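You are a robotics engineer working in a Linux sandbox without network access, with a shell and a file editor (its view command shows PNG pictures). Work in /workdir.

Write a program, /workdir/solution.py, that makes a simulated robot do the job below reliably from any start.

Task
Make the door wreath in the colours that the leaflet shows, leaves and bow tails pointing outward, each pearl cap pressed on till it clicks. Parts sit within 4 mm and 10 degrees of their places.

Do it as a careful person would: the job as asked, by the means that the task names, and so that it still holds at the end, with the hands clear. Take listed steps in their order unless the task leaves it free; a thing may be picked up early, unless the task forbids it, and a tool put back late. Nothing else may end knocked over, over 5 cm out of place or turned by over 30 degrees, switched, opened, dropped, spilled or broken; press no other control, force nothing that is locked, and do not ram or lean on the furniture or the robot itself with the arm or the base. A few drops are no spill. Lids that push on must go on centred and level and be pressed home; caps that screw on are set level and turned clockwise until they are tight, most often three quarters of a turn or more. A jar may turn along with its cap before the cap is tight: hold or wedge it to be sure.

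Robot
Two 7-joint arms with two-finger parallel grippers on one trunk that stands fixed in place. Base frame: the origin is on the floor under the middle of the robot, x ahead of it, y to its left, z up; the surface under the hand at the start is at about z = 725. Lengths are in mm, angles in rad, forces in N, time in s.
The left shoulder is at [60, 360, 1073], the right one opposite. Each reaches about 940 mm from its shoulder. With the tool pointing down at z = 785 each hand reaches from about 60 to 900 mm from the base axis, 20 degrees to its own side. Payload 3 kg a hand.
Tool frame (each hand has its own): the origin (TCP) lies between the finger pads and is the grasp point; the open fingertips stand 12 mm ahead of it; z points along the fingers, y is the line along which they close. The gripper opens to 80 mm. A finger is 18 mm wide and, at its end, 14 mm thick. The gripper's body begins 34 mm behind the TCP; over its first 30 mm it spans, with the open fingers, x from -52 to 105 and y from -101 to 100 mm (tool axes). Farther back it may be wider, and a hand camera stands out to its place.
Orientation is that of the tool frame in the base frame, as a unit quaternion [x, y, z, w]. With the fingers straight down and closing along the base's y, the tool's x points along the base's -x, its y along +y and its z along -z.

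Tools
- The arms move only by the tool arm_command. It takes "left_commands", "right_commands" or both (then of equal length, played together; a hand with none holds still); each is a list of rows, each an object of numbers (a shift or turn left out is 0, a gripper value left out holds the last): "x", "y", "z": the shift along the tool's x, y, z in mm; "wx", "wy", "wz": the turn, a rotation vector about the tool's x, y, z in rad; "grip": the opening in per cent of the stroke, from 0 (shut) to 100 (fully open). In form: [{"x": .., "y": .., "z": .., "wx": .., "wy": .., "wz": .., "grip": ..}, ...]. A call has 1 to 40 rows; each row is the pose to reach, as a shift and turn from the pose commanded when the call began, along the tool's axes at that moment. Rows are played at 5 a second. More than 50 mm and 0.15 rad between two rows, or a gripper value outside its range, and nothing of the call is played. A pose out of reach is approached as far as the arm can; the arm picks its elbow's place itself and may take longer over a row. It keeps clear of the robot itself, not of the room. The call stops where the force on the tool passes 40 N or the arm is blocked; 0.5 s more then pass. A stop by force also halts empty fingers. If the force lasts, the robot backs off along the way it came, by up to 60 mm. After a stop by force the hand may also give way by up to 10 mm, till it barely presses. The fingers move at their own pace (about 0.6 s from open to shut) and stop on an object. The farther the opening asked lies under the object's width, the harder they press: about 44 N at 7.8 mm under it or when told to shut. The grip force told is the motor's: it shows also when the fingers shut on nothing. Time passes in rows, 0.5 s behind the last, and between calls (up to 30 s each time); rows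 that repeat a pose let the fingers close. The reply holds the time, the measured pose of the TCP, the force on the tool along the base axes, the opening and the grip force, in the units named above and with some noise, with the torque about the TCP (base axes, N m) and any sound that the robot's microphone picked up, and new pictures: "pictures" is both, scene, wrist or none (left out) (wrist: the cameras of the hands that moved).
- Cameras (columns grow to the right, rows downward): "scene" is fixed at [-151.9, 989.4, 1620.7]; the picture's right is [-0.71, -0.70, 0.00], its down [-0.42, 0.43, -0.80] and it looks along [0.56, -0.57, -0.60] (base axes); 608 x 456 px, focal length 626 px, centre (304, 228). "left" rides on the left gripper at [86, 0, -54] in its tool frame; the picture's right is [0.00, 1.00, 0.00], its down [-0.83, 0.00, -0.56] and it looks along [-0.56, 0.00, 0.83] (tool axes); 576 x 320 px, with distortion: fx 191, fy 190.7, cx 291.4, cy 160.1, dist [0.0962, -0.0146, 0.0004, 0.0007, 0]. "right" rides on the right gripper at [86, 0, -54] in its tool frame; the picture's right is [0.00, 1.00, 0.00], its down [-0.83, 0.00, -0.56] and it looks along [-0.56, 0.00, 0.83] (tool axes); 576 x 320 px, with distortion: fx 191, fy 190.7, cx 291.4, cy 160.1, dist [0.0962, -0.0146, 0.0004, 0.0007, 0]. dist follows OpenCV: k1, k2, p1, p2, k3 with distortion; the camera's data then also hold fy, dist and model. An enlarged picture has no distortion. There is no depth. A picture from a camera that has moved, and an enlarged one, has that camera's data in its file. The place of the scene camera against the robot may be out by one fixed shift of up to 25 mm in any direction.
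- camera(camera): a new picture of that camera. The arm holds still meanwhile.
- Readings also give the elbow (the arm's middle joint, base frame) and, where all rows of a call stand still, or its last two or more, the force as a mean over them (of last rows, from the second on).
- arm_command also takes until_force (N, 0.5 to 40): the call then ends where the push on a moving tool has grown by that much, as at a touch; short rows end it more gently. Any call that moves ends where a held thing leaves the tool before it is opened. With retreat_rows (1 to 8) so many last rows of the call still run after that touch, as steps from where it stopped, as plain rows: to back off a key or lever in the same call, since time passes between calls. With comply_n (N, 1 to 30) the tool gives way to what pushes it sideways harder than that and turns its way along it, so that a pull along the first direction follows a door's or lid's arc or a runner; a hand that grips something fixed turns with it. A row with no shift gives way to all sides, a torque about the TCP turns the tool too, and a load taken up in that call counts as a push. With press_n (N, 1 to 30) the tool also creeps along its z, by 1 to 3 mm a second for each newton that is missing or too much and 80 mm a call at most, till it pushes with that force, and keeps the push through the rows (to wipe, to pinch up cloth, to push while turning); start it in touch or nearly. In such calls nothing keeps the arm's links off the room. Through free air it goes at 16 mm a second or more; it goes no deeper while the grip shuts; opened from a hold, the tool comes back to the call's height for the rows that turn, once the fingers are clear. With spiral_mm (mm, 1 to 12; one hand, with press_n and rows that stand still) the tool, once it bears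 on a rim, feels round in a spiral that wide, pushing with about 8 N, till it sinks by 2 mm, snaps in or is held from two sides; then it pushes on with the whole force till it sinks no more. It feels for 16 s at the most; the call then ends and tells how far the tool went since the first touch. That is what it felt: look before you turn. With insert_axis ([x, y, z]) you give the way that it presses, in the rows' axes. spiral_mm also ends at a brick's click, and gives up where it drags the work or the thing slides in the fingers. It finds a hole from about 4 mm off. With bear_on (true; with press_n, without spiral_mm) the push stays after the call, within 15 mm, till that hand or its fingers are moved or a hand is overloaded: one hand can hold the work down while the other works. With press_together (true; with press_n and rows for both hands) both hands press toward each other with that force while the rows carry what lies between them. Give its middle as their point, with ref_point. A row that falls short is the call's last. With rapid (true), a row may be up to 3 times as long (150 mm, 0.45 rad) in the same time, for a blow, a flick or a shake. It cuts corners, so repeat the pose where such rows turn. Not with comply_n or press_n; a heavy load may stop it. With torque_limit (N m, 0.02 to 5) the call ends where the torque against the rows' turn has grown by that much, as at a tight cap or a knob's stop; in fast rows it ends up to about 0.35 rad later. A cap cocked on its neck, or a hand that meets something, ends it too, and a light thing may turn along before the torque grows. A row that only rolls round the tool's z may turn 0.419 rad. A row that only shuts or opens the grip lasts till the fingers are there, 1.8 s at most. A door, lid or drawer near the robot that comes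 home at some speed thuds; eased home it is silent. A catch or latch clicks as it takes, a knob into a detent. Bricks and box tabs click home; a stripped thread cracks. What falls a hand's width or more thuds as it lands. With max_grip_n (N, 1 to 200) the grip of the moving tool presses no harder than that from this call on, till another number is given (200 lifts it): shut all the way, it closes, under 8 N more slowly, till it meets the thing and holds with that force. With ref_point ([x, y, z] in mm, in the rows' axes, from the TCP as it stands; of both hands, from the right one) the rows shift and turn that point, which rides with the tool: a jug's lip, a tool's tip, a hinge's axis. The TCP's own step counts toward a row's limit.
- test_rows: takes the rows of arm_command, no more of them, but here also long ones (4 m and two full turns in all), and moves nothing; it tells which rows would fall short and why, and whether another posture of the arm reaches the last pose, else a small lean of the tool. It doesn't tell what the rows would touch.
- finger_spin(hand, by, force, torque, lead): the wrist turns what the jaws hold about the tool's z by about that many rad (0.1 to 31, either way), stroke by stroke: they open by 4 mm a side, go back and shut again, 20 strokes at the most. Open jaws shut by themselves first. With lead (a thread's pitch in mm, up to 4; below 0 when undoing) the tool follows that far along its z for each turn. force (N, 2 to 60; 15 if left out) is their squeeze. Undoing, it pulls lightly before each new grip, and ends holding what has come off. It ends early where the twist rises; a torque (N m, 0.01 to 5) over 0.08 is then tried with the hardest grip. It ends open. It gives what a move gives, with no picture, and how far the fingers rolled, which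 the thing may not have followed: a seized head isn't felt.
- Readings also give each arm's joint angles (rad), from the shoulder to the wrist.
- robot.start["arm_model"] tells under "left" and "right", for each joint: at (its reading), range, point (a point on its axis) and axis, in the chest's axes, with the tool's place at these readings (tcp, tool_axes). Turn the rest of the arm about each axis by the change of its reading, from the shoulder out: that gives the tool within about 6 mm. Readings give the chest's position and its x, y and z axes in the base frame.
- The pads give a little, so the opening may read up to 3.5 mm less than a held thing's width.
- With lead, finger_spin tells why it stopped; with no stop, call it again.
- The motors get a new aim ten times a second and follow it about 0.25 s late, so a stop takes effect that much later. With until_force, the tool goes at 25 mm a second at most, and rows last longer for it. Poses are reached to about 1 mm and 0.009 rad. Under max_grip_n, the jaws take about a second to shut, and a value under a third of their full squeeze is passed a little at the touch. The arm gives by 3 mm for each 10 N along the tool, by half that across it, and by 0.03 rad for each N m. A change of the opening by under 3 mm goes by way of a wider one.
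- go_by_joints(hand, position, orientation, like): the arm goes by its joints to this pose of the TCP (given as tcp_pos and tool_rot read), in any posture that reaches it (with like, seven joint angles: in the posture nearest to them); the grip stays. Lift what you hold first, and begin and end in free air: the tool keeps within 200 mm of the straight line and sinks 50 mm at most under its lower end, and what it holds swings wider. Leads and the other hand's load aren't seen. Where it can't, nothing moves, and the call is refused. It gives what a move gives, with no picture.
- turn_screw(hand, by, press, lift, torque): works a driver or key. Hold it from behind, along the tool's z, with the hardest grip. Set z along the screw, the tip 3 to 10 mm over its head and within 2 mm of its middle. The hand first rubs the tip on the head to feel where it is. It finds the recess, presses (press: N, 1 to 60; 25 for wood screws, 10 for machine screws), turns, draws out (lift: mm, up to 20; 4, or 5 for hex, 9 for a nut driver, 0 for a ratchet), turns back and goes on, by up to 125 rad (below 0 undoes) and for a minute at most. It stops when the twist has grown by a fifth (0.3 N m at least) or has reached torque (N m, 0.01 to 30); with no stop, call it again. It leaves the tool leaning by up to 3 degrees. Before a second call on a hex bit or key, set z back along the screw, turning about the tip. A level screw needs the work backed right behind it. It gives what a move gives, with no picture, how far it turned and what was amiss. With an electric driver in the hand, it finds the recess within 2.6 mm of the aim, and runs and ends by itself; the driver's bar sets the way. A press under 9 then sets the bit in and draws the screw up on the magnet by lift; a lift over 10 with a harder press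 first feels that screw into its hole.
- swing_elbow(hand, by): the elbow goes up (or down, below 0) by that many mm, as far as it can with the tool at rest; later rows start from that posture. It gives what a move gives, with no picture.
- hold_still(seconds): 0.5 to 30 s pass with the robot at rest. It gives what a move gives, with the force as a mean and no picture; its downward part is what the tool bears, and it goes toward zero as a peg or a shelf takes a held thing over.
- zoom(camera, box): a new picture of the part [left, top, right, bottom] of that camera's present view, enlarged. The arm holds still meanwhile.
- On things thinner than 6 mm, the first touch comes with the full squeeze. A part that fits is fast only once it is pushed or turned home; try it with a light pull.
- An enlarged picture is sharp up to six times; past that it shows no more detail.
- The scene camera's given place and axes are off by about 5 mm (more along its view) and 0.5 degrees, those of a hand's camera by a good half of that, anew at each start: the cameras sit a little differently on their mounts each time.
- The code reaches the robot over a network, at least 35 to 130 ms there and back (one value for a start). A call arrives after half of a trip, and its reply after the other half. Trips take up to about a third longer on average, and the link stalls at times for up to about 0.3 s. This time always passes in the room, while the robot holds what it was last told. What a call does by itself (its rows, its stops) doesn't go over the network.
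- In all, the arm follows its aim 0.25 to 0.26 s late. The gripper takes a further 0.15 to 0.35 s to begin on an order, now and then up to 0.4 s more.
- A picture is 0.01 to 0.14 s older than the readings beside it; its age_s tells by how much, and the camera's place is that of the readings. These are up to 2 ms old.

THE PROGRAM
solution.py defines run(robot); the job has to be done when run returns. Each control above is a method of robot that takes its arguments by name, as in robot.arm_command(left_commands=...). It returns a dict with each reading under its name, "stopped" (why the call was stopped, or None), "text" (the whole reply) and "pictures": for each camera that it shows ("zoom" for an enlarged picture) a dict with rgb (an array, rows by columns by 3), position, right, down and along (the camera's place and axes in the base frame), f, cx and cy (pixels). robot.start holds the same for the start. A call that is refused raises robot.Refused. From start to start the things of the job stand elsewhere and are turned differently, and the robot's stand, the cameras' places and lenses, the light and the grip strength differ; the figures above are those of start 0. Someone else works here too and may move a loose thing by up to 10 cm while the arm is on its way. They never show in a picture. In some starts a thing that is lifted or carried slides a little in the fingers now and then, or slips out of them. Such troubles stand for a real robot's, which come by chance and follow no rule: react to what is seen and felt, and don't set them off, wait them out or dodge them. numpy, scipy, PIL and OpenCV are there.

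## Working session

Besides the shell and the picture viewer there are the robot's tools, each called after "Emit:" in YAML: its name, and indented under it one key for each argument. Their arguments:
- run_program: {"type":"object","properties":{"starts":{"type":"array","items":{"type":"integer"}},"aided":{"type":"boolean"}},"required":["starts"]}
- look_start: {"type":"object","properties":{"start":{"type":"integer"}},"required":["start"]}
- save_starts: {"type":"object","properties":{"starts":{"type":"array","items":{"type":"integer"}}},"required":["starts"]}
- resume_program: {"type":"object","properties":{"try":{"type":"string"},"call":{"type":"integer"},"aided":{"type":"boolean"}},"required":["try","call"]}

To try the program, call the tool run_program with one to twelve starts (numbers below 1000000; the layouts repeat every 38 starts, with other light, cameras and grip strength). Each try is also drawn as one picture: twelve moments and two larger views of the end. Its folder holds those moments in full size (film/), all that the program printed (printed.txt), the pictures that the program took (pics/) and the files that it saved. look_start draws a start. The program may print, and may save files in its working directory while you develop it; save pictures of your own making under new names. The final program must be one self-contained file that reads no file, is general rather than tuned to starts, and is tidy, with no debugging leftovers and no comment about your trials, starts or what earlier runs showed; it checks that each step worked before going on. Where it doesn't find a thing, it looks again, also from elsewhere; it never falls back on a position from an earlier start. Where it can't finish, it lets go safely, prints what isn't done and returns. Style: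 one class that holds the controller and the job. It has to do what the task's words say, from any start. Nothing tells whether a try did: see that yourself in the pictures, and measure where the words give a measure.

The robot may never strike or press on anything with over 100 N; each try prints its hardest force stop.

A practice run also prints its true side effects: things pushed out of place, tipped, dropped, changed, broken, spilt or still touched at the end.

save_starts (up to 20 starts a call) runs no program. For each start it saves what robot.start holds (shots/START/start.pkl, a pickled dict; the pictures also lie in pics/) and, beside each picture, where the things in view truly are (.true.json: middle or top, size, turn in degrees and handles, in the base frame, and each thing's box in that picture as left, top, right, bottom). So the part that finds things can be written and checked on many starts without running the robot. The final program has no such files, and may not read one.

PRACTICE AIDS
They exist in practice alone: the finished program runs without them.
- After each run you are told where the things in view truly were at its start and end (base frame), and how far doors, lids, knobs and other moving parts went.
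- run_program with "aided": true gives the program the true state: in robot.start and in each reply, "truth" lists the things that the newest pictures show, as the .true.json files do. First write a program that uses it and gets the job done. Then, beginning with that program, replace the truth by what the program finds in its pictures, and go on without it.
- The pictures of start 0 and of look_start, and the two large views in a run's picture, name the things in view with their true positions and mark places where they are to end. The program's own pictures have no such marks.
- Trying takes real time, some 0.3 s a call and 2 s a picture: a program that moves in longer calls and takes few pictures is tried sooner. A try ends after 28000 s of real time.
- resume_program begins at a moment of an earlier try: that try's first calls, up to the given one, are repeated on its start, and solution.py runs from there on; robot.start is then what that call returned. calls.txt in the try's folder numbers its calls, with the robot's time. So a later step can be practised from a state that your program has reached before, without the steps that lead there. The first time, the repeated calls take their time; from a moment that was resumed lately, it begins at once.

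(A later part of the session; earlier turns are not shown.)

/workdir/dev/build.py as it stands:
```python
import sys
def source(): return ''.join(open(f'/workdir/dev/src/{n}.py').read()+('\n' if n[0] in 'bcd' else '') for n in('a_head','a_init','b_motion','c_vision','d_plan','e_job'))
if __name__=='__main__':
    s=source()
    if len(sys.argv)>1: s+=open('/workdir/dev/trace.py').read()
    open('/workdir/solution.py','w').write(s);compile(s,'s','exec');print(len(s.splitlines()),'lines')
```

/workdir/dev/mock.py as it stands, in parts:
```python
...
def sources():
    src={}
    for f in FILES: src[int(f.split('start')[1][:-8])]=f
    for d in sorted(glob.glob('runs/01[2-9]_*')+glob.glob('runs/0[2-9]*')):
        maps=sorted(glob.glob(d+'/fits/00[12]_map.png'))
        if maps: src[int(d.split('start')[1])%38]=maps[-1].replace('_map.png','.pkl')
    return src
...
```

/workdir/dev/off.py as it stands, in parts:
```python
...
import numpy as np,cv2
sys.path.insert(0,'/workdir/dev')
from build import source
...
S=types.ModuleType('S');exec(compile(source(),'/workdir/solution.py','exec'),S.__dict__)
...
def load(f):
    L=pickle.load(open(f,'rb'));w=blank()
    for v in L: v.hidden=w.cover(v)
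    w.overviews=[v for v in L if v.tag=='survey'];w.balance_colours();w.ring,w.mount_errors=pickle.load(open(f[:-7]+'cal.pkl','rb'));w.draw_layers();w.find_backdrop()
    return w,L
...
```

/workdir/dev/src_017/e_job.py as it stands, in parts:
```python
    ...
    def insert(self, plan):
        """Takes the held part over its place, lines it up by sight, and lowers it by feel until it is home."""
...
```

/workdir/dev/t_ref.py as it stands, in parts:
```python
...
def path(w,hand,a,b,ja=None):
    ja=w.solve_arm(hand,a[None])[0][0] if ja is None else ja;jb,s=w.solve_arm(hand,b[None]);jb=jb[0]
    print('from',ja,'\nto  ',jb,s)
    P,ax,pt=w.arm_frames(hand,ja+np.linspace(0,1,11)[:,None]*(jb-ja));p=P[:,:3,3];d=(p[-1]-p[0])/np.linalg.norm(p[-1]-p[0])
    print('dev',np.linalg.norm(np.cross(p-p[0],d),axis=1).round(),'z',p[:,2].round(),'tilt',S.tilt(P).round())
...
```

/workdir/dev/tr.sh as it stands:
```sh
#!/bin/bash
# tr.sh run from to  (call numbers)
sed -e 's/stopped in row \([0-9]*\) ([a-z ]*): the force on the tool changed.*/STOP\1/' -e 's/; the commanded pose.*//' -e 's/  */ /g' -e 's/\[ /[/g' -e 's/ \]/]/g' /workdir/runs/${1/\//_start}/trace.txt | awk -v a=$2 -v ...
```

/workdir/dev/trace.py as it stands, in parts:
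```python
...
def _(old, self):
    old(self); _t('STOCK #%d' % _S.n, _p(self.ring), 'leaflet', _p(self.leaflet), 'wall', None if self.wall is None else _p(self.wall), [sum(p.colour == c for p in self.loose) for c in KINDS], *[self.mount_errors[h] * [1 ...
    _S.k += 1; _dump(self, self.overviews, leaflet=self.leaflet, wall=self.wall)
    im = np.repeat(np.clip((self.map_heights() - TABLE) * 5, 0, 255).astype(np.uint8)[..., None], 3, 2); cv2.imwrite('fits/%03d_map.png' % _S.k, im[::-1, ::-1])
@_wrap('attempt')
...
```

```bash
cd /workdir; dev/tr.sh 017/59 480 670 220; cat runs/017_start59/printed.txt | tail -12
```

```text
 #480 lift/slide l [661.1 513.9 795.2] F [-0.5 0.5 0.4] w 51.7 
 #481 travel/swing l [633.7 193.6 791.2] F [-1. -1. -0.3] w 51.7 
 fit 95 measure_held q0.99 [0.2 -0.1 -0.7 -0.1 0.3 0.1] truth-fit [-0.4 -0. -0.4] y-25.0 t0
 fit 96 follow_ring q0.91 [0.2 -0.4 0. -0. 0. -0.] 
 #486 insert/slide l [635.6 194.6 777.2] F [0. 0.1 -1.2] w 51.7 
 #487 insert/slide l [635.1 193.7 756.] F [0.7 -0.2 -0.1] w 51.7 STOP20
 #488 let_go/set_opening l [635.2 193.7 756.] F [-0.3 0.6 0.4] w 61.6 
 #489 withdraw/slide l [634.2 193.4 801.4] F [0.2 -0.2 -0.3] w 61.6 
 fit 97 follow_ring q0.88 [-0.1 0.2 0. -0. 0. -0.] 
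 fit 98 check_place q0.97 [-1.2 -0.2 0.6 -1.1 0.8 0.3] truth-fit [0.2 0.4 0.2] y-25.0 t0
-- #491 purple blossom True clock 862 cpu 62 rss 342
 fit 99 locate white [609.7 320.6 737.] q1.00 [606. 323.3 733.2] y29 t0 low 733.2 truth-fit [-0. -0.2 -0.2] y27.0 t0
PLAN #497 white left to -4 cost 0.2 w 18 tilt 0/0 grasp [-0. 0. 18.] y180 t180 target [558.3 235.9 749.9] y-3 t0
 #498 pick/set_opening l [626.7 319.2 805.5] F [-0.4 -0.1 0.4] w 30.8 
 fit 100 pick q1.00 [-0.1 0. -0.2 0. 0. -0.] truth-fit [0. -0.1 -0.] y27.0 t0
 fit 101 pick q1.00 [-0.3 -0.1 0.2 0. 0.1 0.] truth-fit [0.2 0.1 -0.2] y27.0 t0
 #502 pick/slide l [606.3 322.4 750.8] F [-0.5 0.3 -0.7] w 30.8 
 #503 <genexpr>/set_opening l [606.3 322.4 750.7] F [0.1 0.5 -0.1] w 17.6 
 #504 lift/slide l [604.9 323.5 795.8] F [-1. -0.4 0.3] w 17.6 
 #505 travel/swing l [558.3 235.8 802.9] F [-0.5 -0.2 0.2] w 17.6 
 fit 102 measure_held q0.99 [-0.1 0. -2.5 -0.1 0. -0.] truth-fit [0.6 0.2 -0.5] y-6.0 t6
 fit 103 follow_ring q0.86 [0.1 0. -0. -0. 0. -0.1] 
 #510 insert/slide l [557.6 235.6 775.2] F [0.4 -0.2 0.6] w 17.6 
 #511 insert/slide l [558.2 235.7 766.8] F [0. -0.4 1.8] w 17.6 STOP11
 #512 press_home/push l [558. 235.6 765.] F [-6.2 -1.4 12.8] w 17.5 heard: snap
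 dt 2.6 ["left joints allow a turn about the tool's z of: [4.538, -2.618]"]
 #513 push/settle l [558. 235.6 765.] F [-5.8 -1.1 12.5] w 17.5 
 #514 push/slide l [557.6 236. 765.] F [-0.6 -2.1 -0.6] w 17.5 
 #515 insert/slide l [557.7 236.5 765.6] F [-0.5 0.3 -0.6] w 17.5 
 #516 let_go/set_opening l [557.9 236. 767.2] F [-0.3 -1. 3.5] w 23.4 heard: pop
 #517 withdraw/slide l [556.9 236. 811.7] F [-0.1 -0.2 0.6] w 23.4 
 fit 104 follow_ring q0.85 [0.6 -0.1 0. -0. -0. 0.1] 
 fit 105 check_place q1.00 [-0.7 0.2 0.6 -0. 0. 0.] truth-fit [0.7 0.4 -0.5] y-6.0 t0
TROUBLE #519 white pearl: it doesn't seem to be home ['move_a_part', 'carry']
-- #519 white pearl False clock 914 cpu 67 rss 342
 fit 106 locate white [558.2 236.6 757.9] q1.00 [557.9 237.2 749.8] y-11 t0 low 749.8 truth-fit [0.1 -0. 0.2] y-6.0 t0
 #526 click_pearl/set_opening r [390.5 -319.8 1169.9] F [0.4 0.5 0.1] w 0.1 
 #530 click_pearl/slide r [558.6 236.7 779.7] F [-0.5 -1. 1.3] w 0.1 
 #531 click_pearl/push r [558.9 237.2 779.6] F [-8.8 -9. 19.4] w 0.1 heard: snap
 dt 2.6 ["right joints allow a turn about the tool's z of: [5.061, -1.047]"]
 #533 push/slide r [558.6 236.6 780.2] F [0.8 2. 4.4] w 0.1 
 #534 withdraw/slide r [558.3 234.9 821.9] F [0. 0.2 0.2] w 0.1 
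-- #534 white pearl True clock 950 cpu 70 rss 342
 fit 107 locate white [765. 272.2 737.] q1.00 [765.8 273.5 725.1] y-145 t0 low 725.1 
PLAN #542 white left to 4 cost 0.2 w 18 tilt 0/0 grasp [-0. 0. 18.] y150 t180 target [591. 44.4 749.9] y-157 t0
 #543 pick/set_opening l [781.4 269.8 805.2] F [0. -0.1 -0.2] w 30.5 
 fit 108 pick q1.00 [-0. 0. -0. 0. 0. -0.] 
 fit 109 pick q1.00 [-0.1 0.1 0.1 0. 0. 0.] 
 #547 pick/slide l [765.2 273.7 743.3] F [0. 0.6 0.4] w 30.5 
 #548 <genexpr>/set_opening l [765.2 273.6 743.3] F [0.1 -0.1 -0.1] w 17.4 
 #549 lift/slide l [766.5 273.2 788.2] F [-0.8 -0.2 -0.3] w 17.4 
 #550 travel/swing l [570.6 123. 827.8] F [0.4 0. 0.5] w 17.4 
 #551 travel/swing l [591. 44.3 802.4] F [0. -0.6 0.3] w 17.4 
 fit 110 measure_held q0.92 [0.4 -0.1 -0.5 0.1 0. -0.] 
 fit 111 follow_ring q0.74 [0.5 0.1 0. 0. -0. 0.] 
 #556 insert/slide l [590.2 44.8 778.5] F [0.5 -0.6 0.] w 17.4 
 #557 insert/slide l [590. 44.8 769.1] F [1.1 -0.6 0.1] w 17.4 STOP10
 #558 press_home/push l [590.3 44.8 767.8] F [-4.7 3.2 12.7] w 17.4 heard: snap
 dt 2.6 ["left joints allow a turn about the tool's z of: [1.396, -5.411]"]
 #559 push/settle l [590.3 44.8 767.8] F [-4.7 4. 13.3] w 17.4 
 #560 push/slide l [589.8 44.9 767.8] F [2.9 -1. 2.6] w 17.4 
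 #561 insert/slide l [589.4 45.3 767.9] F [0.2 -2. -1.4] w 17.4 
 #562 let_go/set_opening l [589.4 45.4 767.9] F [0. -0.2 -0.7] w 23.1 
 #563 withdraw/slide l [588.5 45.7 813.7] F [1.2 -0.1 0.1] w 23.1 
 fit 112 follow_ring q0.77 [0.7 0.4 -0. 0. 0. -0.4] 
 fit 113 check_place q1.00 [-0.6 -0.4 1.1 0. 0. 0.] 
-- #565 white pearl True clock 1009 cpu 75 rss 342
 fit 114 locate white [553.7 469.8 737.] q1.00 [553.3 469.5 725.1] y-161 t0 low 725.1 
PLAN #571 white left to 6 cost 1.1 w 18 tilt 5/5 grasp [1.2 -0. 21.4] y-0 t175 target [647.9 109.6 749.9] y134 t0
 #572 pick/set_opening l [537. 466.4 804.8] F [-0.3 0.7 -0.1] w 30.2 
 fit 115 pick q1.00 [0. -0. -0.1 0. -0. 0.] 
 fit 116 pick q1.00 [0.2 -0. 0.2 0. -0. 0.] 
 #576 pick/slide l [552.6 468.9 746.3] F [0.3 -0.3 0.3] w 30.2 
 #577 <genexpr>/set_opening l [552.6 468.9 746.3] F [-0.1 -1.4 1.] w 16.5 
 #578 lift/slide l [552.6 468.6 791.5] F [-0.6 0.2 0.1] w 16.5 
 #579 travel/swing l [646.8 109.4 806.7] F [-0.6 0.9 -0.6] w 0.0 stopped (left hand): the held thing left the tool
 POSTURE #579 [-0.2 0.4 -0. 2.4 0. 0.2 0.1] [0.4 0.6 0. 1.9 0.1 0.5 -0.5] [0.4 0.6 0. 1.9 0. 0.5 -0.4] [647.1 110.5 806.3]
 #581 lose_hold/set_opening l [646.7 109.7 806.5] F [0. -0.9 -0.6] w 16.1 
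 #582 lose_hold/slide l [647. 110.6 852.1] F [-0.5 -0.6 0.3] w 16.1 
TROUBLE #582 white pearl: it slipped in the fingers ['move_a_part', 'carry', 'insert', 'travel', 'swing', 'call', 'lose_hold']
-- #582 white pearl False clock 1043 cpu 79 rss 342
STOCK #629 [552. 137.8 725.] y99 t0 leaflet [857.4 139.2 725.] y-0 t0 wall [500. -508. 725.] y-90 t0 [0, 1, 5, 0, 0, 0] [-3.1 2.6 8. 0.1 0.2 -0.1] [-0.6 1.4 1.6 0.2 -0. 0.1]
 fit 118 locate white [583.5 433.6 737.] q1.00 [581.1 431.2 733.] y15 t0 low 733.0 
PLAN #636 white left to -4 cost 0.2 w 18 tilt 0/0 grasp [0. -0. 18.] y-0 t180 target [558.1 237.6 749.9] y-3 t0
 #637 pick/set_opening l [599.5 435.9 804.9] F [0.2 -0.2 -0.5] w 30.0 
 fit 119 pick q1.00 [0. 0. -0. -0. -0. -0.] 
 fit 120 pick q1.00 [0.2 0.1 0.2 -0. -0.1 0.] 
 #641 pick/slide l [581.1 431.2 750.8] F [0.2 -0.7 -0.2] w 30.0 
 #642 <genexpr>/set_opening l [581. 431.2 750.7] F [-0.3 0.4 1.] w 16.9 
 #643 lift/slide l [581. 431.2 795.8] F [-0.5 -0.3 -1.2] w 16.9 
 #644 travel/swing l [558.3 237.2 802.9] F [0.6 0.8 -0.4] w 16.9 
 fit 121 measure_held q0.88 [0.2 -0. -0.8 -0. 0. -0.] 
 fit 122 follow_ring q0.53 [0.2 0.4 -0. -0. -0. 0.] 
 #649 insert/slide l [557.7 237.6 784.7] F [-0.8 -0.3 0.1] w 16.9 STOP6
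 #650 insert/slide l [557.2 237.4 802.3] F [-1.1 0. -0.5] w 16.9 
 fit 123 measure_held q0.88 [-0.1 -0. -0. -0. 0. -0.] 
 fit 124 follow_ring q0.49 [0.2 -0. -0. 0. -0. -0.1] 
 fit 125 follow_ring q0.58 [0.3 -0.2 0. 0. -0. -0.] 
 #655 insert/slide l [557.7 238.6 784.5] F [0.5 -1. -0.1] w 16.9 STOP5
 #656 insert/slide l [556.8 238.2 800.7] F [-0.2 -1.1 0.7] w 16.9 
 fit 126 measure_held q0.85 [0.1 -0. -0.2 -0. 0. 0.] 
 fit 127 follow_ring q0.46 [-0.3 -0. 0. 0. 0. 0.1] 
 fit 128 follow_ring q0.56 [-0.2 -0. -0. 0. -0. 0.] 
 #661 insert/slide l [556.7 237.5 784.7] F [0.7 0. 1.2] w 16.9 STOP5
 #662 insert/slide l [557.6 237.9 801.6] F [0.4 -0.6 0.1] w 16.9 
TROUBLE #662 white pearl: it doesn't go in ['move_a_part', 'carry', 'insert']
-- #662 white pearl False clock 1154 cpu 91 rss 342
 #663 travel/swing l [581. 431.4 795.8] F [0.4 0.6 -0.2] w 16.9 
 #664 put_down/slide l [582. 431.6 789.] F [-0.1 0.4 -0.4] w 0.0 stopped in row 3 (left hand): the held thing left the tool
 #666 lose_hold/set_opening l [581.3 431.3 788.8] F [0.5 -0.1 -0.1] w 17.2 
 #667 lose_hold/slide l [581.5 431.5 833.4] F [-0.6 0. 0.4] w 17.2 
TROUBLE #667 white pearl: it slipped in the fingers ['get_ready', 'put_down', 'slide', 'call', 'lose_hold']
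-- #667 white pearl False clock 1162 cpu 91 rss 342
white pearl: it doesn't go in
white pearl: it doesn't go in
white pearl: it isn't where it was
white pearl: it isn't where it was
white pearl: it isn't where it was
white pearl: it isn't where it was
white pearl: it isn't where it was
white pearl: it isn't where it was
white pearl: it isn't where it was
white pearl: it doesn't go in
white pearl: it doesn't go in
Not done: white pearl, white pearl, white pearl, white pearl, white pearl, the last check
```

```bash
cd /workdir; grep -E "locate white|^STOCK" runs/017_start59/trace.txt | sed -n 8,75p | cut -c1-150 | awk '{k=$4 $5 $6 $7; if (k!=p) print; p=k}' | cut -c1-140; ls runs/017_start59/film | head -20
```

```text
STOCK #629 [552.  137.8 725. ] y99 t0 leaflet [857.4 139.2 725. ] y-0 t0 wall [ 500. -508.  725.] y-90 t0 [0, 1, 5, 0, 0, 0] [-3.1  2.6  8. 
  fit 118 locate white [583.5 433.6 737. ] q1.00 [581.1 431.2 733. ] y15 t0 low 733.0 
STOCK #714 [551.7 138.1 725. ] y99 t0 leaflet [857.4 139.2 725. ] y-0 t0 wall [ 500. -508.  725.] y-90 t0 [0, 1, 5, 0, 0, 0] [-3.1  2.6  8. 
  fit 130 locate white [568.3 224.3 737. ] q0.00
STOCK #771 [551.7 138.1 725. ] y99 t0 leaflet [857.4 139.2 725. ] y-0 t0 wall [ 500. -508.  725.] y-90 t0 [0, 1, 5, 0, 0, 0] [-3.1  2.6  8. 
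  fit 134 locate white [568.2 251.3 737. ] q0.00
STOCK #829 [551.7 138.1 725. ] y99 t0 leaflet [857.4 139.2 725. ] y-0 t0 wall [ 500. -508.  725.] y-90 t0 [0, 1, 5, 0, 0, 0] [-3.1  2.6  8. 
  fit 138 locate white [496.6 318.6 737. ] q1.00 [496.9 319.1 725.4] y61 t0 low 725.4 
  fit 147 locate white [812.4 515.5 737. ] q1.00 [807.6 518.4 734.1] y-23 t0 low 734.1 
  fit 156 locate white [651.6 658.6 737. ] q1.00 [652.4 658.8 725.2] y-50 t0 low 725.2  truth-fit [-0.2  0.3 -0.2] y-42.0 t0
  fit 165 locate white [748. 632. 737.] q1.00 [748.1 632.  725.2] y-28 t0 low 725.2 
  fit 174 locate white [502.9  50.8 757.9] q0.00
STOCK #1035 [551.8 137.7 725. ] y99 t0 leaflet [857.4 139.2 725. ] y-0 t0 wall [ 500. -508.  725.] y-90 t0 [0, 1, 5, 0, 0, 0] [-3.1  2.6  8.
  fit 178 locate white [568.5 223.7 737. ] q0.00
STOCK #1092 [551.8 137.7 725. ] y99 t0 leaflet [857.4 139.2 725. ] y-0 t0 wall [ 500. -508.  725.] y-90 t0 [0, 1, 5, 0, 0, 0] [-3.1  2.6  8.
  fit 182 locate white [568.  251.4 737. ] q0.00
STOCK #1151 [551.8 137.7 725. ] y99 t0 leaflet [857.4 139.2 725. ] y-0 t0 wall [ 500. -508.  725.] y-90 t0 [0, 1, 5, 0, 0, 0] [-3.1  2.6  8.
  fit 186 locate white [477.4 204.7 757.9] q0.00
STOCK #1208 [551.8 137.7 725. ] y99 t0 leaflet [857.4 139.2 725. ] y-0 t0 wall [ 500. -508.  725.] y-90 t0 [0, 1, 5, 0, 0, 0] [-3.1  2.6  8.
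  fit 190 locate white [496.7 319.3 737. ] q1.00 [497.  319.3 725.4] y-22 t0 low 725.4 
  fit 199 locate white [813.4 515.9 737. ] q1.00 [808.3 518.1 733.3] y-85 t0 low 733.3 
  fit 208 locate white [651.7 658.6 737. ] q1.00 [651.9 658.9 725.3] y-67 t0 low 725.3  truth-fit [ 0.2  0.2 -0.3] y-42.0 t0
  fit 217 locate white [748.9 632.7 737. ] q1.00 [748.8 632.6 725. ] y8 t0 low 725.0 
  fit 226 locate white [568.7 223.7 737. ] q0.00
STOCK #1413 [552.2 137.7 725. ] y100 t0 leaflet [857.4 139.2 725. ] y-0 t0 wall [ 500. -508.  725.] y-90 t0 [0, 1, 5, 0, 0, 0] [-3.1  2.6  8
  fit 230 locate white [568.  251.5 737. ] q0.00
STOCK #1472 [552.2 137.7 725. ] y100 t0 leaflet [857.4 139.2 725. ] y-0 t0 wall [ 500. -508.  725.] y-90 t0 [0, 1, 5, 0, 0, 0] [-3.1  2.6  8
  fit 234 locate white [648.3 110.  757.9] q0.00
STOCK #1529 [552.2 137.7 725. ] y100 t0 leaflet [857.4 139.2 725. ] y-0 t0 wall [ 500. -508.  725.] y-90 t0 [0, 1, 5, 0, 0, 0] [-3.1  2.6  8
  fit 238 locate white [633.8 195.6 757.9] q0.00
STOCK #1587 [552.2 137.7 725. ] y100 t0 leaflet [857.4 139.2 725. ] y-0 t0 wall [ 500. -508.  725.] y-90 t0 [0, 1, 5, 0, 0, 0] [-3.1  2.6  8
  fit 258 locate white [496.3 319.  737. ] q1.00 [496.1 319.4 725. ] y15 t0 low 725.0 
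  fit 267 locate white [813.9 513.8 737. ] q1.00 [809.2 517.9 733.6] y156 t0 low 733.6 
  fit 276 locate white [651.4 657.9 737. ] q1.00 [651.7 658.5 725.3] y-105 t0 low 725.3  truth-fit [ 0.4 -0.5 -0.3] y-42.0 t0
  fit 285 locate white [749.6 632.2 737. ] q1.00 [749.4 632.3 725.3] y-90 t0 low 725.3 
STOCK #1803 [552.2 137.5 725. ] y100 t0 leaflet [857.4 139.2 725. ] y-0 t0 wall [ 500. -508.  725.] y-90 t0 [0, 0, 5, 0, 0, 0] [-3.1  2.6  8
  fit 289 locate white [746.1 523.4 737. ] q1.00 [743.3 525.3 733.3] y-76 t0 low 733.3 
  fit 298 locate white [743.4 525.1 741.1] q1.00 [743.4 525.1 733.2] y-111 t0 low 733.2 
  fit 307 locate white [503.8  50.1 757.9] q0.00
STOCK #1935 [551.9 137.6 725. ] y100 t0 leaflet [857.4 139.2 725. ] y-0 t0 wall [ 500. -508.  725.] y-90 t0 [0, 0, 5, 0, 0, 0] [-3.1  2.6  8
  fit 311 locate white [745.9 523.9 737. ] q1.00 [743.5 525.2 733.2] y-61 t0 low 733.2 
  fit 320 locate white [568.3 224.3 737. ] q0.00
STOCK #2029 [551.9 137.9 725. ] y99 t0 leaflet [857.4 139.2 725. ] y-0 t0 wall [ 500. -508.  725.] y-90 t0 [0, 0, 5, 0, 0, 0] [-3.1  2.6  8.
  fit 324 locate white [568.2 251.  737. ] q0.00
00_0s.png
01_104s.png
02_357s.png
03_761s.png
04_1154s.png
05_1751s.png
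06_2648s.png
07_3255s.png
08_4002s.png
09_4918s.png
10_6368s.png
11_7478s.png
```

View /workdir/runs/017_start59/film.png

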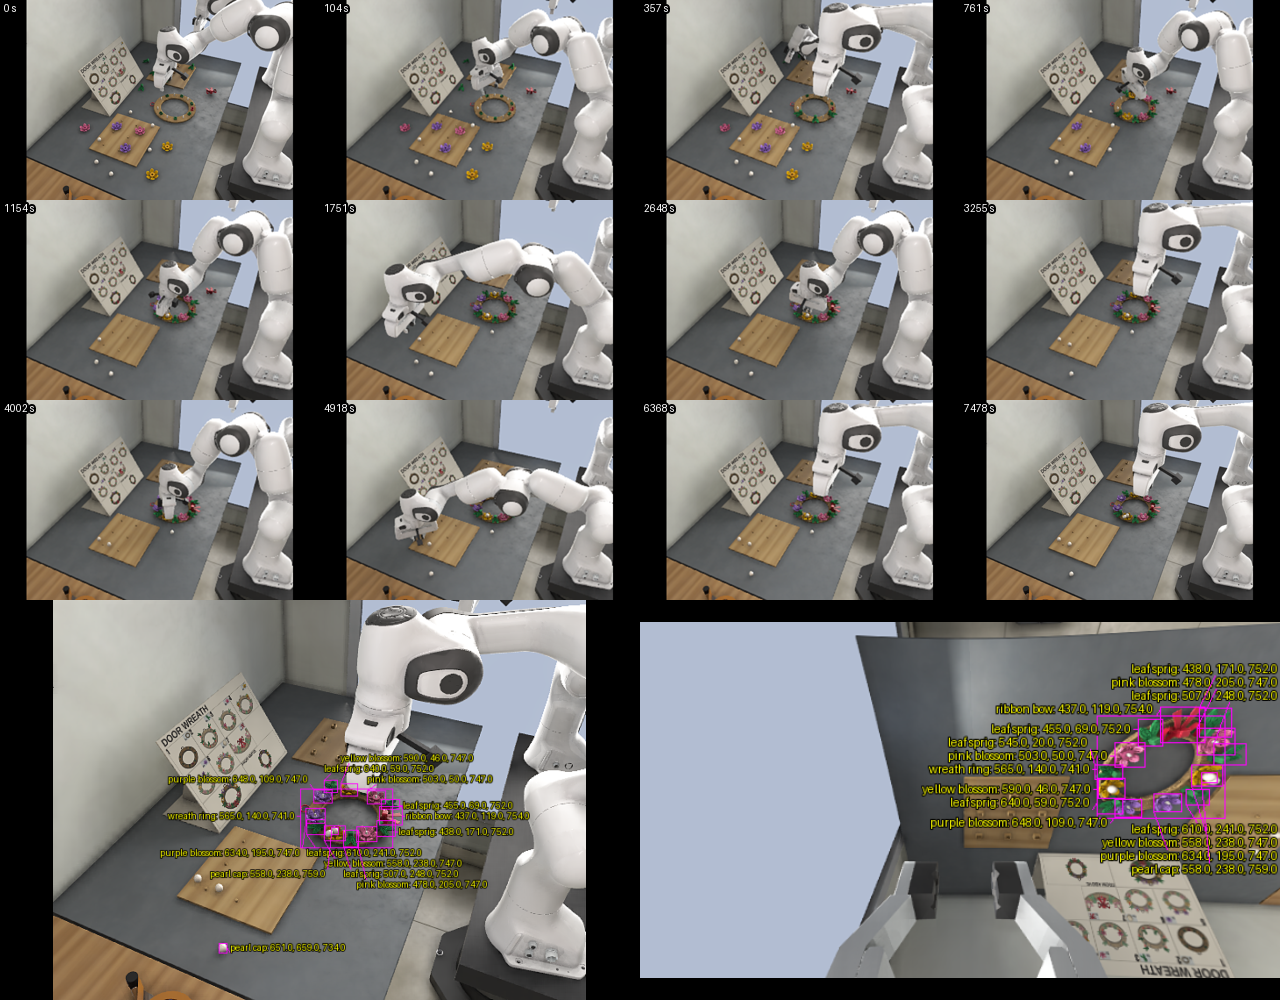

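```bash
cd /workdir; python dev/sm.py 017/96 | cut -c1-900; grep -n "slipped" runs/017_start96/trace.txt | head -3; grep -m3 "^STOCK" runs/017_start96/trace.txt | cut -c1-140
```

```text
017_start96 16 plain; #1339 clearing the hands True clock 2562 cpu 418 rss 330
gre #103 rRELAY c19.3 t10/10 | gre #121 lRELAY c13.2 t20/65 | gre #167 lRELAY c9.9 t30/45 !#177 the grip is 0 mm wide | gre #212 rRELAY c6.1 t22/21 | gre #307 rRELAY c13.6 t21/64 | pur #466 l-6 Q#474 !#477 it slipped in the fingers | pur SURVEY #530 l-6 i | pur NONE NONE !#557 no hand can take it | pur NONE NONE !#565 no hand can take it | pur NONE NONE !#573 no hand can take it | pur NONE NONE !#579 no hand can take it | pur NONE NONE !#587 no hand can take it | pur NONE NONE !#593 no hand can take it | pur NONE NONE !#601 no hand can take it | pur NONE NONE !#607 no hand can take it | pur NONE NONE !#615 no hand can take it | pur NONE NONE !#621 no hand can take it | whi #659 l-4 i R122:.57p* | whi #716 lRELAY c12.1 t1/0 | whi #734 rRELAY c11.7 t2/10 | whi #754 rRELAY c9.3 t40/35 !#766 it slipped in the fingers | whi SURVEY #820 rRELAY c12.9 t20/30 | whi #870 l2 !#880 it slipped in the
289:TROUBLE #477 purple blossom: it slipped in the fingers ['move_a_part', 'carry', 'insert', 'travel', 'swing', 'call', 'lose_hold']
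470:TROUBLE #766 white pearl: it slipped in the fingers ['move_a_part', 'carry', 'pick', 'lift', 'slide', 'call', 'lose_hold']
521:TROUBLE #880 white pearl: it slipped in the fingers ['move_a_part', 'carry', 'pick', 'lift', 'slide', 'call', 'lose_hold']
STOCK #48 [642.  36. 725.] y91 t0 leaflet [822.2 -49.8 725. ] y-0 t0 wall [ 500. -610.  725.] y-90 t0 [6, 1, 6, 2, 2, 2] [0. 0. 0. 0. 0. 0.]
STOCK #93 [644.   31.2 725. ] y90 t0 leaflet [822.5 -54.5 725. ] y-1 t0 wall [ 500. -610.  725.] y-90 t0 [6, 1, 6, 2, 2, 2] [-3.2  1.2  2.9 
STOCK #523 [646.5  30.9 725. ] y90 t0 leaflet [822.5 -54.5 725. ] y-1 t0 wall [ 500. -610.  725.] y-90 t0 [0, 1, 6, 0, 0, 2] [-3.2  1.2  2.9
```

View /workdir/runs/017_start96/film.png

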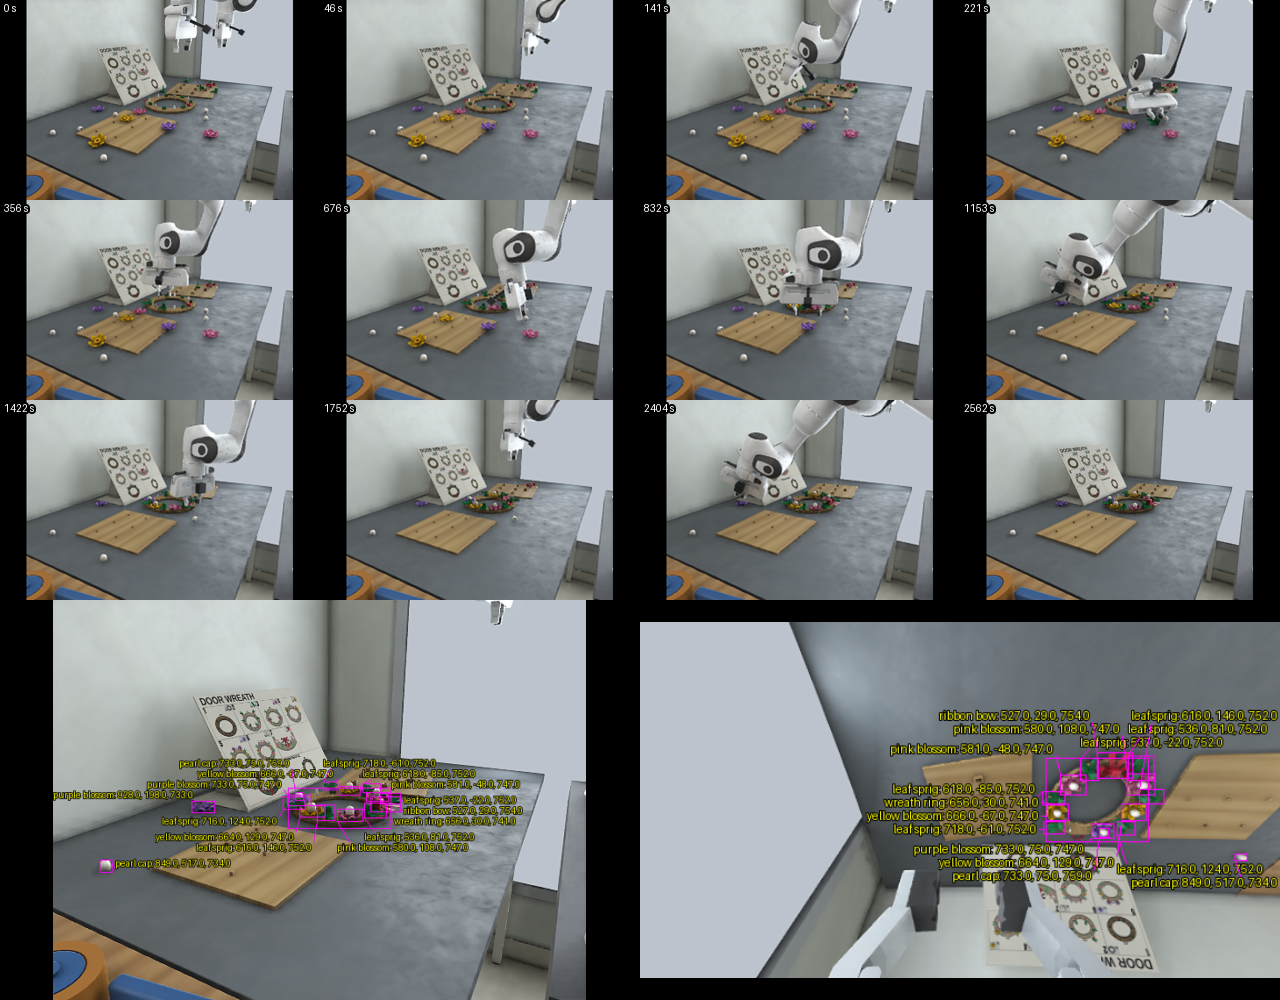

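```bash
cd /workdir; dev/tr.sh 017/96 462 477 200; echo; grep -B9 -m1 "slipped" runs/015_start21/trace.txt | sed -e 's/  */ /g' | cut -c1-200; grep "locate" runs/015_start21/trace.txt | tail -1 | cut -c1-160; echo; grep -h "left the tool" runs/01[3-7]_*/trace.txt | grep -v TROUBLE | awk '{print $2}' | sort | uniq -c; python - <<'E'
import pickle
s=pickle.load(open('/workdir/shots/0/start.pkl','rb'))
import numpy as np
np.set_printoptions(suppress=True,precision=3)
m=s['arm_model']['left']
for k in m: print(k,np.array(m[k]).tolist())
E
```

```text
PLAN #466 purple left to -6 cost 0.1 w 52 tilt 0/0 grasp [-0. 0. 17.] y150 t180 target [736.3 75. 738.8] y-64 t0
 #467 pick/set_opening l [535.9 282.9 805.1] F [-0.1 -0.1 0.5] w 63.0 
 fit 91 pick q0.93 [-0.1 -0.1 -0.2 0. 0.1 -0.1] truth-fit [-0.1 -0.3 -0.] y-4.0 t0
 fit 92 pick q0.95 [0.2 -0.3 -0.5 -0.1 -0.1 0.] truth-fit [-0.1 0. 0.4] y-4.0 t0
 #471 pick/slide l [519. 287.5 751.2] F [-0.2 0.7 0.5] w 63.0 
 #472 <genexpr>/set_opening l [519. 287.5 751.1] F [-0.6 -0.6 0.7] w 50.4 
 #473 lift/slide l [517.7 287.8 795.3] F [-0.1 0.1 -0.4] w 50.4 
 #474 travel/swing l [643.3 198.2 819.2] F [0.4 -3. -0.3] w 0.0 stopped (left hand): the held thing left the tool
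 POSTURE #474 [0.1 0.3 0. 2.5 -0. 0.3 -0.9] [0.4 0.8 -0. 1.5 0. 0.9 -1.2] [0.3 0.5 0. 2. -0. 0.6 -1.1] [727. 86.7 860.8]
 #476 lose_hold/set_opening l [642.2 201.7 819.5] F [1.2 0.4 0.2] w 51.0 
 #477 lose_hold/slide l [642.9 202.2 864.3] F [0.1 1.3 0.5] w 51.0 
TROUBLE #477 purple blossom: it slipped in the fingers ['move_a_part', 'carry', 'insert', 'travel', 'swing', 'call', 'lose_hold']
-- #477 purple blossom False clock 848 cpu 65 rss 330

 #302 pick/set_opening l [900. 473.4 827.3] F [ 0.4 -0.1 0.4] w 63.6 
 fit 58 pick q0.80 [ 0. -0. 0.2 -0.2 -0.2 -0.1] truth-fit [ 0.4 0.7 -0.1] y71.0 t0
 fit 59 pick q0.80 [-0.3 0.1 1.2 -0.2 -0.2 -0.1] truth-fit [ 0.1 0.6 -1.3] y71.0 t0
 #307 pick/slide l [921.5 477.5 744.9] F [ 0.4 -0.2 0. ] w 63.6 
 #308 <genexpr>/set_opening l [921.5 477.5 744.1] F [-0.7 -0.3 -0.3] w 49.7 
 #309 pick/slide l [920.6 477.2 788.4] F [-0.5 0.2 -0.7] w 49.7 
 #310 travel/swing l [910. 473.9 849.4] F [-0.1 -0.1 0.9] w 0.2 stopped (left hand): the held thing left the tool; the commanded pose is now the measured one
 #312 lose_hold/set_opening l [910.2 473.4 848.9] F [0.4 0.3 0.6] w 49.8 
 #313 lose_hold/slide l [910.6 474.1 893.9] F [ 0.1 -0.5 0.8] w 49.8 
TROUBLE #313 pink blossom: it slipped in the fingers ['move_a_part', 'carry', 'insert', 'travel', 'swing', 'call', 'lose_hold']
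  fit 171 locate pink [961.7 504.1 733.5] q0.95 [962.  504.2 725.6] y-106 t2 low 725.2  truth-fit [ 0.1  0.1 -0. ] y-17.0 t0

      4 lift/slide
      1 pick/set_opening
      1 pick/slide
      1 put_down/slide
     17 travel/swing
at [0.15708, 0.06842, 0.07802, 2.09911, -0.00646, 0.97442, 0.23894]
range [[-2.86234, 2.86234], [-1.72788, 1.72788], [-2.86234, 2.86234], [0.10472, 3.03687], [-2.86234, 2.86234], [-0.57596, 3.12414], [-3.64774, 2.07694]]
point [[60.0, 360.0, 0.0], [60.0, 360.0, 0.0], [81.3, 356.6, 315.3], [161.4, 337.4, 309.6], [515.2, 251.9, 162.2], [515.2, 251.9, 162.2], [600.7, 231.1, 55.2]]
axis [[0.0, 0.0, -1.0], [0.1565, 0.9877, 0.0], [-0.0675, 0.0107, -0.9977], [0.2328, 0.9725, -0.0053], [-0.8039, 0.1955, 0.5617], [0.2363, 0.9717, 0.0], [0.0001, 0.0, 1.0]]
slides [False, False, False, False, False, False, False]
tcp [600.7, 231.1, -44.8]
tool_axes [[-1.0, -0.0004, 0.0001], [-0.0004, 1.0, 0.0], [-0.0001, 0.0, -1.0]]
```

```bash
cd /workdir; head -c 1500 runs/017_start96/calls.txt; echo ...; sed -n '472,477p' runs/017_start96/calls.txt | cut -c1-300; for d in runs/01[3-7]_*; do grep -n "left the tool" $d/trace.txt | grep -v TROUBLE | while IFS=: read n rest; do echo "${d#runs/} $(sed -n "$((n-1))p" $d/trace.txt | sed -e 's/  */ /g' -e 's/ F .*//' | cut -c1-60) -> $(echo $rest | sed -e 's/ F .* w / w /' -e 's/stopped.*//') $(tail -n +$n $d/trace.txt | grep -m1 TROUBLE | awk '{print $3}')"; done; done
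```

```text
1 1.7 s go_by_joints
2 3.9 s go_by_joints
3 5.0 s hold_still
4 5.0 s camera
5 6.9 s go_by_joints
6 7.9 s hold_still
7 8.0 s camera
8 10.0 s go_by_joints
9 11.1 s hold_still
10 11.1 s camera
11 12.6 s go_by_joints
12 13.7 s hold_still
13 13.7 s camera
14 15.7 s go_by_joints
15 16.8 s hold_still
16 16.9 s camera
17 18.6 s go_by_joints
18 19.6 s hold_still
19 19.7 s camera
20 21.5 s go_by_joints
21 22.5 s hold_still
22 22.6 s camera
23 24.3 s go_by_joints
24 25.3 s hold_still
25 25.4 s camera
26 27.5 s go_by_joints
27 28.6 s hold_still
28 28.6 s camera
29 31.6 s go_by_joints
30 33.1 s go_by_joints
31 34.9 s go_by_joints
32 36.0 s hold_still
33 36.0 s camera
34 37.7 s go_by_joints
35 38.8 s hold_still
36 38.8 s camera
37 40.9 s go_by_joints
38 42.0 s hold_still
39 42.0 s camera
40 43.3 s go_by_joints
41 44.4 s hold_still
42 44.4 s camera
43 46.4 s go_by_joints
44 47.5 s hold_still
45 47.5 s camera
46 49.3 s go_by_joints
47 50.4 s hold_still
48 50.4 s camera
49 59.9 s go_by_joints
50 61.0 s hold_still
51 61.0 s zoom
52 64.9 s go_by_joints
53 65.9 s hold_still
54 66.0 s zoom
55 72.1 s go_by_joints
56 73.1 s hold_still
57 73.2 s zoom
58 75.9 s go_by_joints
59 77.0 s hold_still
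60 77.0 s zoom
61 78.4 s go_by_joints
62 79.5 s hold_still
63 79.5 s zoom
64 83.0 s go_by_joints
65 84.1 s hold_still
66 84.1 s zoom
67 86.4 s go_by_joints
68 87.5 s hold_still
69 87.5 s zoom
70 90.7 s go_by_joints
71 93.8 s go_by_joints
72 94.8 s hold_still
73 94.9 s zoom
74 100.7 s go_by_joints
75 101.8 s ho...
472 839.2 s arm_command
473 841.5 s arm_command
474 843.2 s go_by_joints
475 844.8 s hold_still
476 846.4 s arm_command
477 848.5 s arm_command
013_start33  #116 pick/slide r [409.7 77.6 798.2] -> #117 travel/swing r [552. 122.2 800.5] w 11.2  green
013_start33  #515 pick/slide l [911.3 415.1 741.5] -> #516 pick/set_opening l [912.1 414.7 743.8] w 10.0  pink
013_start33 STOCK #735 [642.8 80.5 725. ] y90 t0 leaflet [828. 30. 725.] -> #737 travel/swing l [867. 497. 804.6] w 0.1  pink
014_start44  #305 pick/slide l [ 580.4 -165.2 806. ] -> #306 travel/swing l [499.7 -22.4 803.2] w 0.1  green
014_start44  #589 pick/slide l [739.3 176.1 788.8] -> #590 travel/swing l [554.7 188.8 868.7] w 0.0  white
014_start48  #682 go_by_joints REFUSED it found no way there; nothing mo -> #683 travel/swing l [386.1 -34.4 804.9] w 0.1  white
014_start60  #267 pick/slide l [790. 413.5 795.6] -> #268 travel/swing l [755.8 318.1 823.5] w 38.4  pink
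014_start60  #600 <genexpr>/set_opening l [626.1 408.8 751.5] -> #601 pick/slide l [626. 408.9 797.2] w 0.0  white
015_start15  #683 pick/slide r [ 816.5 -378.3 798.4] -> #684 travel/swing r [ 691.3 -101.9 803. ] w 0.0  red
015_start17  #393 pick/slide l [862.6 392.4 790.8] -> #394 travel/swing l [760. 232.5 842.2] w 33.9  purple
015_start17  #674 pick/slide r [ 778.8 -376.5 799.2] -> #675 travel/swing r [508.5 122.5 872.9] w 0.2  red
015_start21  #309 pick/slide l [920.6 477.2 788.4] -> #310 travel/swing l [910. 473.9 849.4] w 0.2  pink
015_start24  #396 pick/slide r [387.3 327.4 788.8] -> #397 travel/swing r [708.5 86.3 854.7] w 31.2  purple
015_start28  #533 pick/slide l [801.7 333.8 788.4] -> #534 travel/swing l [643. 245.1 802.6] w 0.0  white
017_start59  #578 lift/slide l [552.6 468.6 791.5] -> #579 travel/swing l [646.8 109.4 806.7] w 0.0  white
017_start59  #663 travel/swing l [581. 431.4 795.8] -> #664 put_down/slide l [582. 431.6 789. ] w 0.0  white
017_start59  #1752 lift/slide l [748.4 631.7 787.3] -> #1753 travel/swing l [595.1 262.5 803.4] w 0.0  white
017_start80 -- #395 yellow blossom False clock 670 cpu 46 rss 320 -> #396 travel/swing l [720.8 406.4 949.4] w 31.9  yellow
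017_start80  #554 <genexpr>/set_opening l [749.9 233.1 750.8] -> #555 lift/slide l [749.7 233.5 795.6] w 24.5  purple
017_start89  #295 <genexpr>/set_opening r [ 762.3 -462.1 744.9] -> #296 lift/slide r [ 761.1 -461.1 787.4] w 0.2  green
017_start96  #473 lift/slide l [517.7 287.8 795.3] -> #474 travel/swing l [643.3 198.2 819.2] w 0.0  purple
017_start96  #762 <genexpr>/set_opening r [473.7 156. 747. ] -> #763 lift/slide r [473.3 155.7 792.6] w 0.0  white
017_start98  #274 lift/slide l [788.9 415.3 792.8] -> #275 travel/swing l [679.7 225.6 854.6] w 9.0  pink
017_start98  #667 <genexpr>/set_opening l [557.7 469. 750.9] -> #668 lift/slide l [557.2 468.5 795.9] w 0.3  whitegrep: runs/016_start15/trace.txt: No such file or directory
```

```bash
cd /workdir; for r in 84 86 96; do echo == $r; grep -E "locate white|PLAN #[0-9]+ white" runs/017_start$r/trace.txt | grep -B1 -A1 RELAY | grep -v '^--' | sed -e 's/  */ /g' -e 's/\[ /[/g' -e 's/ \]/]/g' -e 's/locate white \[[^]]*\]//' | cut -c1-150; done
```

```text
== 84
 fit 89  q1.00 [666.4 253.6 734.7] y-85 t93 low 725.2 
PLAN #422 white left to RELAY cost 12.2 w 18 tilt 3/10 grasp [10.5 -0. 11.5] y-0 t90 target [626. 101.9 733.4] y90 t80
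 fit 92  q0.94 [628.1 99.7 735.1] y-93 t94 low 725.5 
PLAN #441 white right to RELAY cost 11.7 w 18 tilt 4/10 grasp [10.5 0. 7.5] y180 t90 target [626. 101.9 733.4] y90 t80
 fit 95  q0.94 [623.5 102.3 732.4] y95 t78 low 724.2 
PLAN #462 white right to RELAY cost 11.6 w 18 tilt 2/0 grasp [10.3 0. 9.3] y180 t100 target [626. 101.9 733.4] y90 t80
 fit 98  q1.00 [626.7 102.2 733.1] y87 t78 low 724.9 
PLAN #481 white right to RELAY cost 11.6 w 18 tilt 2/0 grasp [10.3 0. 9.3] y180 t100 target [626. 101.9 733.4] y90 t80
 fit 101  q0.94 [625.8 103.1 732.5] y93 t79 low 724.3 
PLAN #500 white right to RELAY cost 11.6 w 18 tilt 1/0 grasp [10.3 0. 9.3] y180 t100 target [626. 101.9 733.4] y90 t80
 fit 104  q1.00 [627.9 99.9 734.6] y-95 t93 low 725.1 
PLAN #519 white right to RELAY cost 11.7 w 18 tilt 3/10 grasp [10.5 0. 7.5] y180 t90 target [626. 101.9 733.4] y90 t80
 fit 107  q1.00 [631. 102.9 732.7] y90 t78 low 724.5 
PLAN #537 white right to RELAY cost 11.3 w 18 tilt 18/52 grasp [10.1 0. 18.] y180 t120 target [511. 242.6 728.4] y150 t8
 fit 110  q1.00 [509.5 242.7 725.2] y-56 t0 low 725.2 
== 86
 fit 99  q0.87 [693.6 290.3 739.6] y-67 t129 low 724.9 
PLAN #462 white left to RELAY cost 12.6 w 18 tilt 19/30 grasp [9.9 -0. 3.9] y180 t70 target [446.1 -54. 733.4] y-180 t80
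 fit 102  q0.92 [446. -53.3 734.8] y5 t93 low 725.4 
PLAN #482 white right to RELAY cost 11.9 w 18 tilt 13/0 grasp [10.3 -0. 9.3] y-0 t100 target [447.2 -57.9 733.4] y-150 t80
 fit 105  q1.00 [446.6 -57.3 732.7] y-150 t81 low 724.2 
PLAN #502 white left to RELAY cost 11.0 w 18 tilt 21/54 grasp [10.1 0. 18.] y180 t120 target [454. -54.8 731.] y-90 t6
 fit 108  q1.00 [453.7 -57.1 725.5] y44 t0 low 725.5 
== 96
 fit 132  q1.00 [781.4 450. 732.7] y178 t79 low 724.5 
PLAN #716 white left to RELAY cost 12.1 w 18 tilt 1/0 grasp [9.6 -0. 13.3] y-0 t100 target [461.2 159.9 733.4] y150 t80
 fit 135  q0.98 [460.6 159.7 734.6] y-28 t92 low 725.1 
PLAN #734 white right to RELAY cost 11.7 w 18 tilt 2/10 grasp [10.5 0. 7.5] y180 t90 target [460.1 156. 733.4] y180 t80
 fit 138  q1.00 [459.9 157. 733.] y176 t80 low 724.6 
PLAN #754 white right to RELAY cost 9.3 w 18 tilt 40/35 grasp [12.1 -0. 15.7] y-0 t140 target [468. 155.3 729.3] y-90 t5
 fit 142  q0.89 [495.7 157.7 739.6] y-131 t130 low 724.8 
PLAN #820 white right to RELAY cost 12.9 w 18 tilt 20/30 grasp [9.9 0. 3.9] y0 t70 target [464.1 160.8 733.4] y120 t80
 fit 145  q1.00 [585.2 546.5 725.] y7 t0 low 725.0 
 fit 164  q1.00 [465.9 161.5 733.4] y119 t82 low 724.8 
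PLAN #1047 white right to RELAY cost 11.6 w 18 tilt 2/0 grasp [10.3 0. 9.3] y180 t100 target [464.1 160.8 733.4] y120 t80
 fit 167  q0.98 [463.9 159.2 734.7] y-60 t94 low 725.1 
PLAN #1067 white right to RELAY cost 11.7 w 18 tilt 4/10 grasp [10.5 0. 7.5] y180 t90 target [464.1 160.8 733.4] y120 t80
 fit 170  q0.98 [463.1 157.1 734.8] y-60 t94 low 725.2 
PLAN #1087 white right to RELAY cost 11.7 w 18 tilt 4/10 grasp [10.5 0. 7.5] y180 t90 target [464.1 160.8 733.4] y120 t80
 fit 173  q0.98 [466.8 160.6 734.5] y-61 t92 low 725.0 
PLAN #1107 white right to RELAY cost 11.7 w 18 tilt 2/10 grasp [10.5 0. 7.5] y180 t90 target [464.1 160.8 733.4] y120 t80
 fit 176  q1.00 [464. 161.3 732.6] y118 t79 low 724.3 
PLAN #1127 white right to RELAY cost 11.6 w 18 tilt 1/0 grasp [10.3 0. 9.3] y180 t100 target [464.1 160.8 733.4] y120 t80
 fit 179  q0.99 [472.2 163.6 735.] y-57 t94 low 725.4 
PLAN #1147 white right to RELAY cost 11.7 w 18 tilt 4/10 grasp [10.5 0. 7.5] y180 t90 target [464.1 160.8 733.4] y120 t80
 fit 182  q1.00 [464. 159.3 734.8] y-59 t92 low 725.3 
PLAN #1167 white right to RELAY cost 11.7 w 18 tilt 2/10 grasp [10.5 0. 7.5] y180 t90 target [464.1 160.8 733.4] y120 t80
 fit 185  q1.00 [464.8 162.3 732.5] y116 t78 low 724.4 
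PLAN #1187 white right to RELAY cost 10.9 w 18 tilt 22/51 grasp [4.6 1. 18.6] y172 t124 target [467.7 154.6 729.2] y120 t5
 fit 188  q1.00 [466.6 154.8 725.1] y-18 t0 low 725.1 
```

```bash
cd /workdir; cp -r dev/src dev/src_017b 2>/dev/null; cat > dev/t_wb.py <<'E'
import sys;sys.path.insert(0,'/workdir/dev')
from off import *
def mode(px):
    px=px[px.min(1)>25]; px=px[px.max(1)<250]
    ch=np.log(px/px[:,1:2])[:,[0,2]]
    m=np.median(ch,0)
    for r in (.2,.12,.08,.06): sel=np.linalg.norm(ch-m,axis=1)<r;m=np.median(ch[sel],0)
    g=np.exp([m[0],0,m[1]]);return g.mean()/g,sel.mean(),np.median(ch,0)-m
for d in sorted(glob.glob('runs/01[2-9]_*')):
    f=sorted(glob.glob(d+'/fits/001_map.png'))
    if not f: continue
    D=pickle.load(open(f[0].replace('_map.png','.pkl'),'rb'));out=d[5:].ljust(13)
    for h in S.HANDS:
        px=np.concatenate([cv2.imdecode(v.png,-1)[:200:2,100:-100:2].reshape(-1,3) for v in D['views'] if v.hand==h]).astype(float)
        wb,share,dm=mode(px);out+=' | old %s new-old %s share %.2f med %s'%(D['wb'][h],wb-D['wb'][h],share,dm)
    print(out)
E
python dev/t_wb.py | sed 's/  */ /g'
```

```text
012_start0 | old [1.05 1. 0.96] new-old [ 0. -0. -0.] share 0.55 med [ 0.02 -0.02] | old [1.1 1. 0.92] new-old [ 0. -0. 0.] share 0.65 med [ 0.01 -0.01]
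012_start13 | old [0.99 0.98 1.04] new-old [ 0. 0. -0.] share 0.59 med [ 0.01 -0.01] | old [1.02 1.01 0.96] new-old [-0. -0. 0.01] share 0.66 med [ 0. -0.01]
012_start22 | old [1.05 1.01 0.95] new-old [ 0. 0. -0.] share 0.56 med [ 0.02 -0.01] | old [1.11 1. 0.9 ] new-old [ 0. -0. -0.] share 0.65 med [ 0.01 -0.01]
012_start7 | old [1.07 1. 0.94] new-old [-0.01 0. 0. ] share 0.61 med [ 0.01 -0.01] | old [1.09 1.01 0.91] new-old [-0. -0. 0.] share 0.67 med [ 0.01 -0.01]
013_start14 | old [1.02 0.97 1.02] new-old [-0. -0. 0.] share 0.62 med [ 0.01 -0.01] | old [1.07 0.96 0.98] new-old [-0. 0. 0.] share 0.63 med [ 0.01 -0. ]
013_start19 | old [1.04 0.99 0.97] new-old [ 0. -0. 0.] share 0.61 med [ 0.02 -0.02] | old [1.1 0.99 0.93] new-old [-0. 0. -0.] share 0.70 med [ 0.01 -0.01]
013_start3 | old [1. 0.99 1. ] new-old [ 0. -0.01 0. ] share 0.59 med [ 0.01 -0.01] | old [1.05 1. 0.96] new-old [ 0.01 -0.01 -0. ] share 0.63 med [ 0.01 -0.01]
013_start33 | old [1.05 0.98 0.98] new-old [-0. -0. -0.] share 0.60 med [ 0.01 -0.01] | old [1.04 0.98 0.98] new-old [ 0.01 -0. -0. ] share 0.63 med [ 0.01 -0.01]
```

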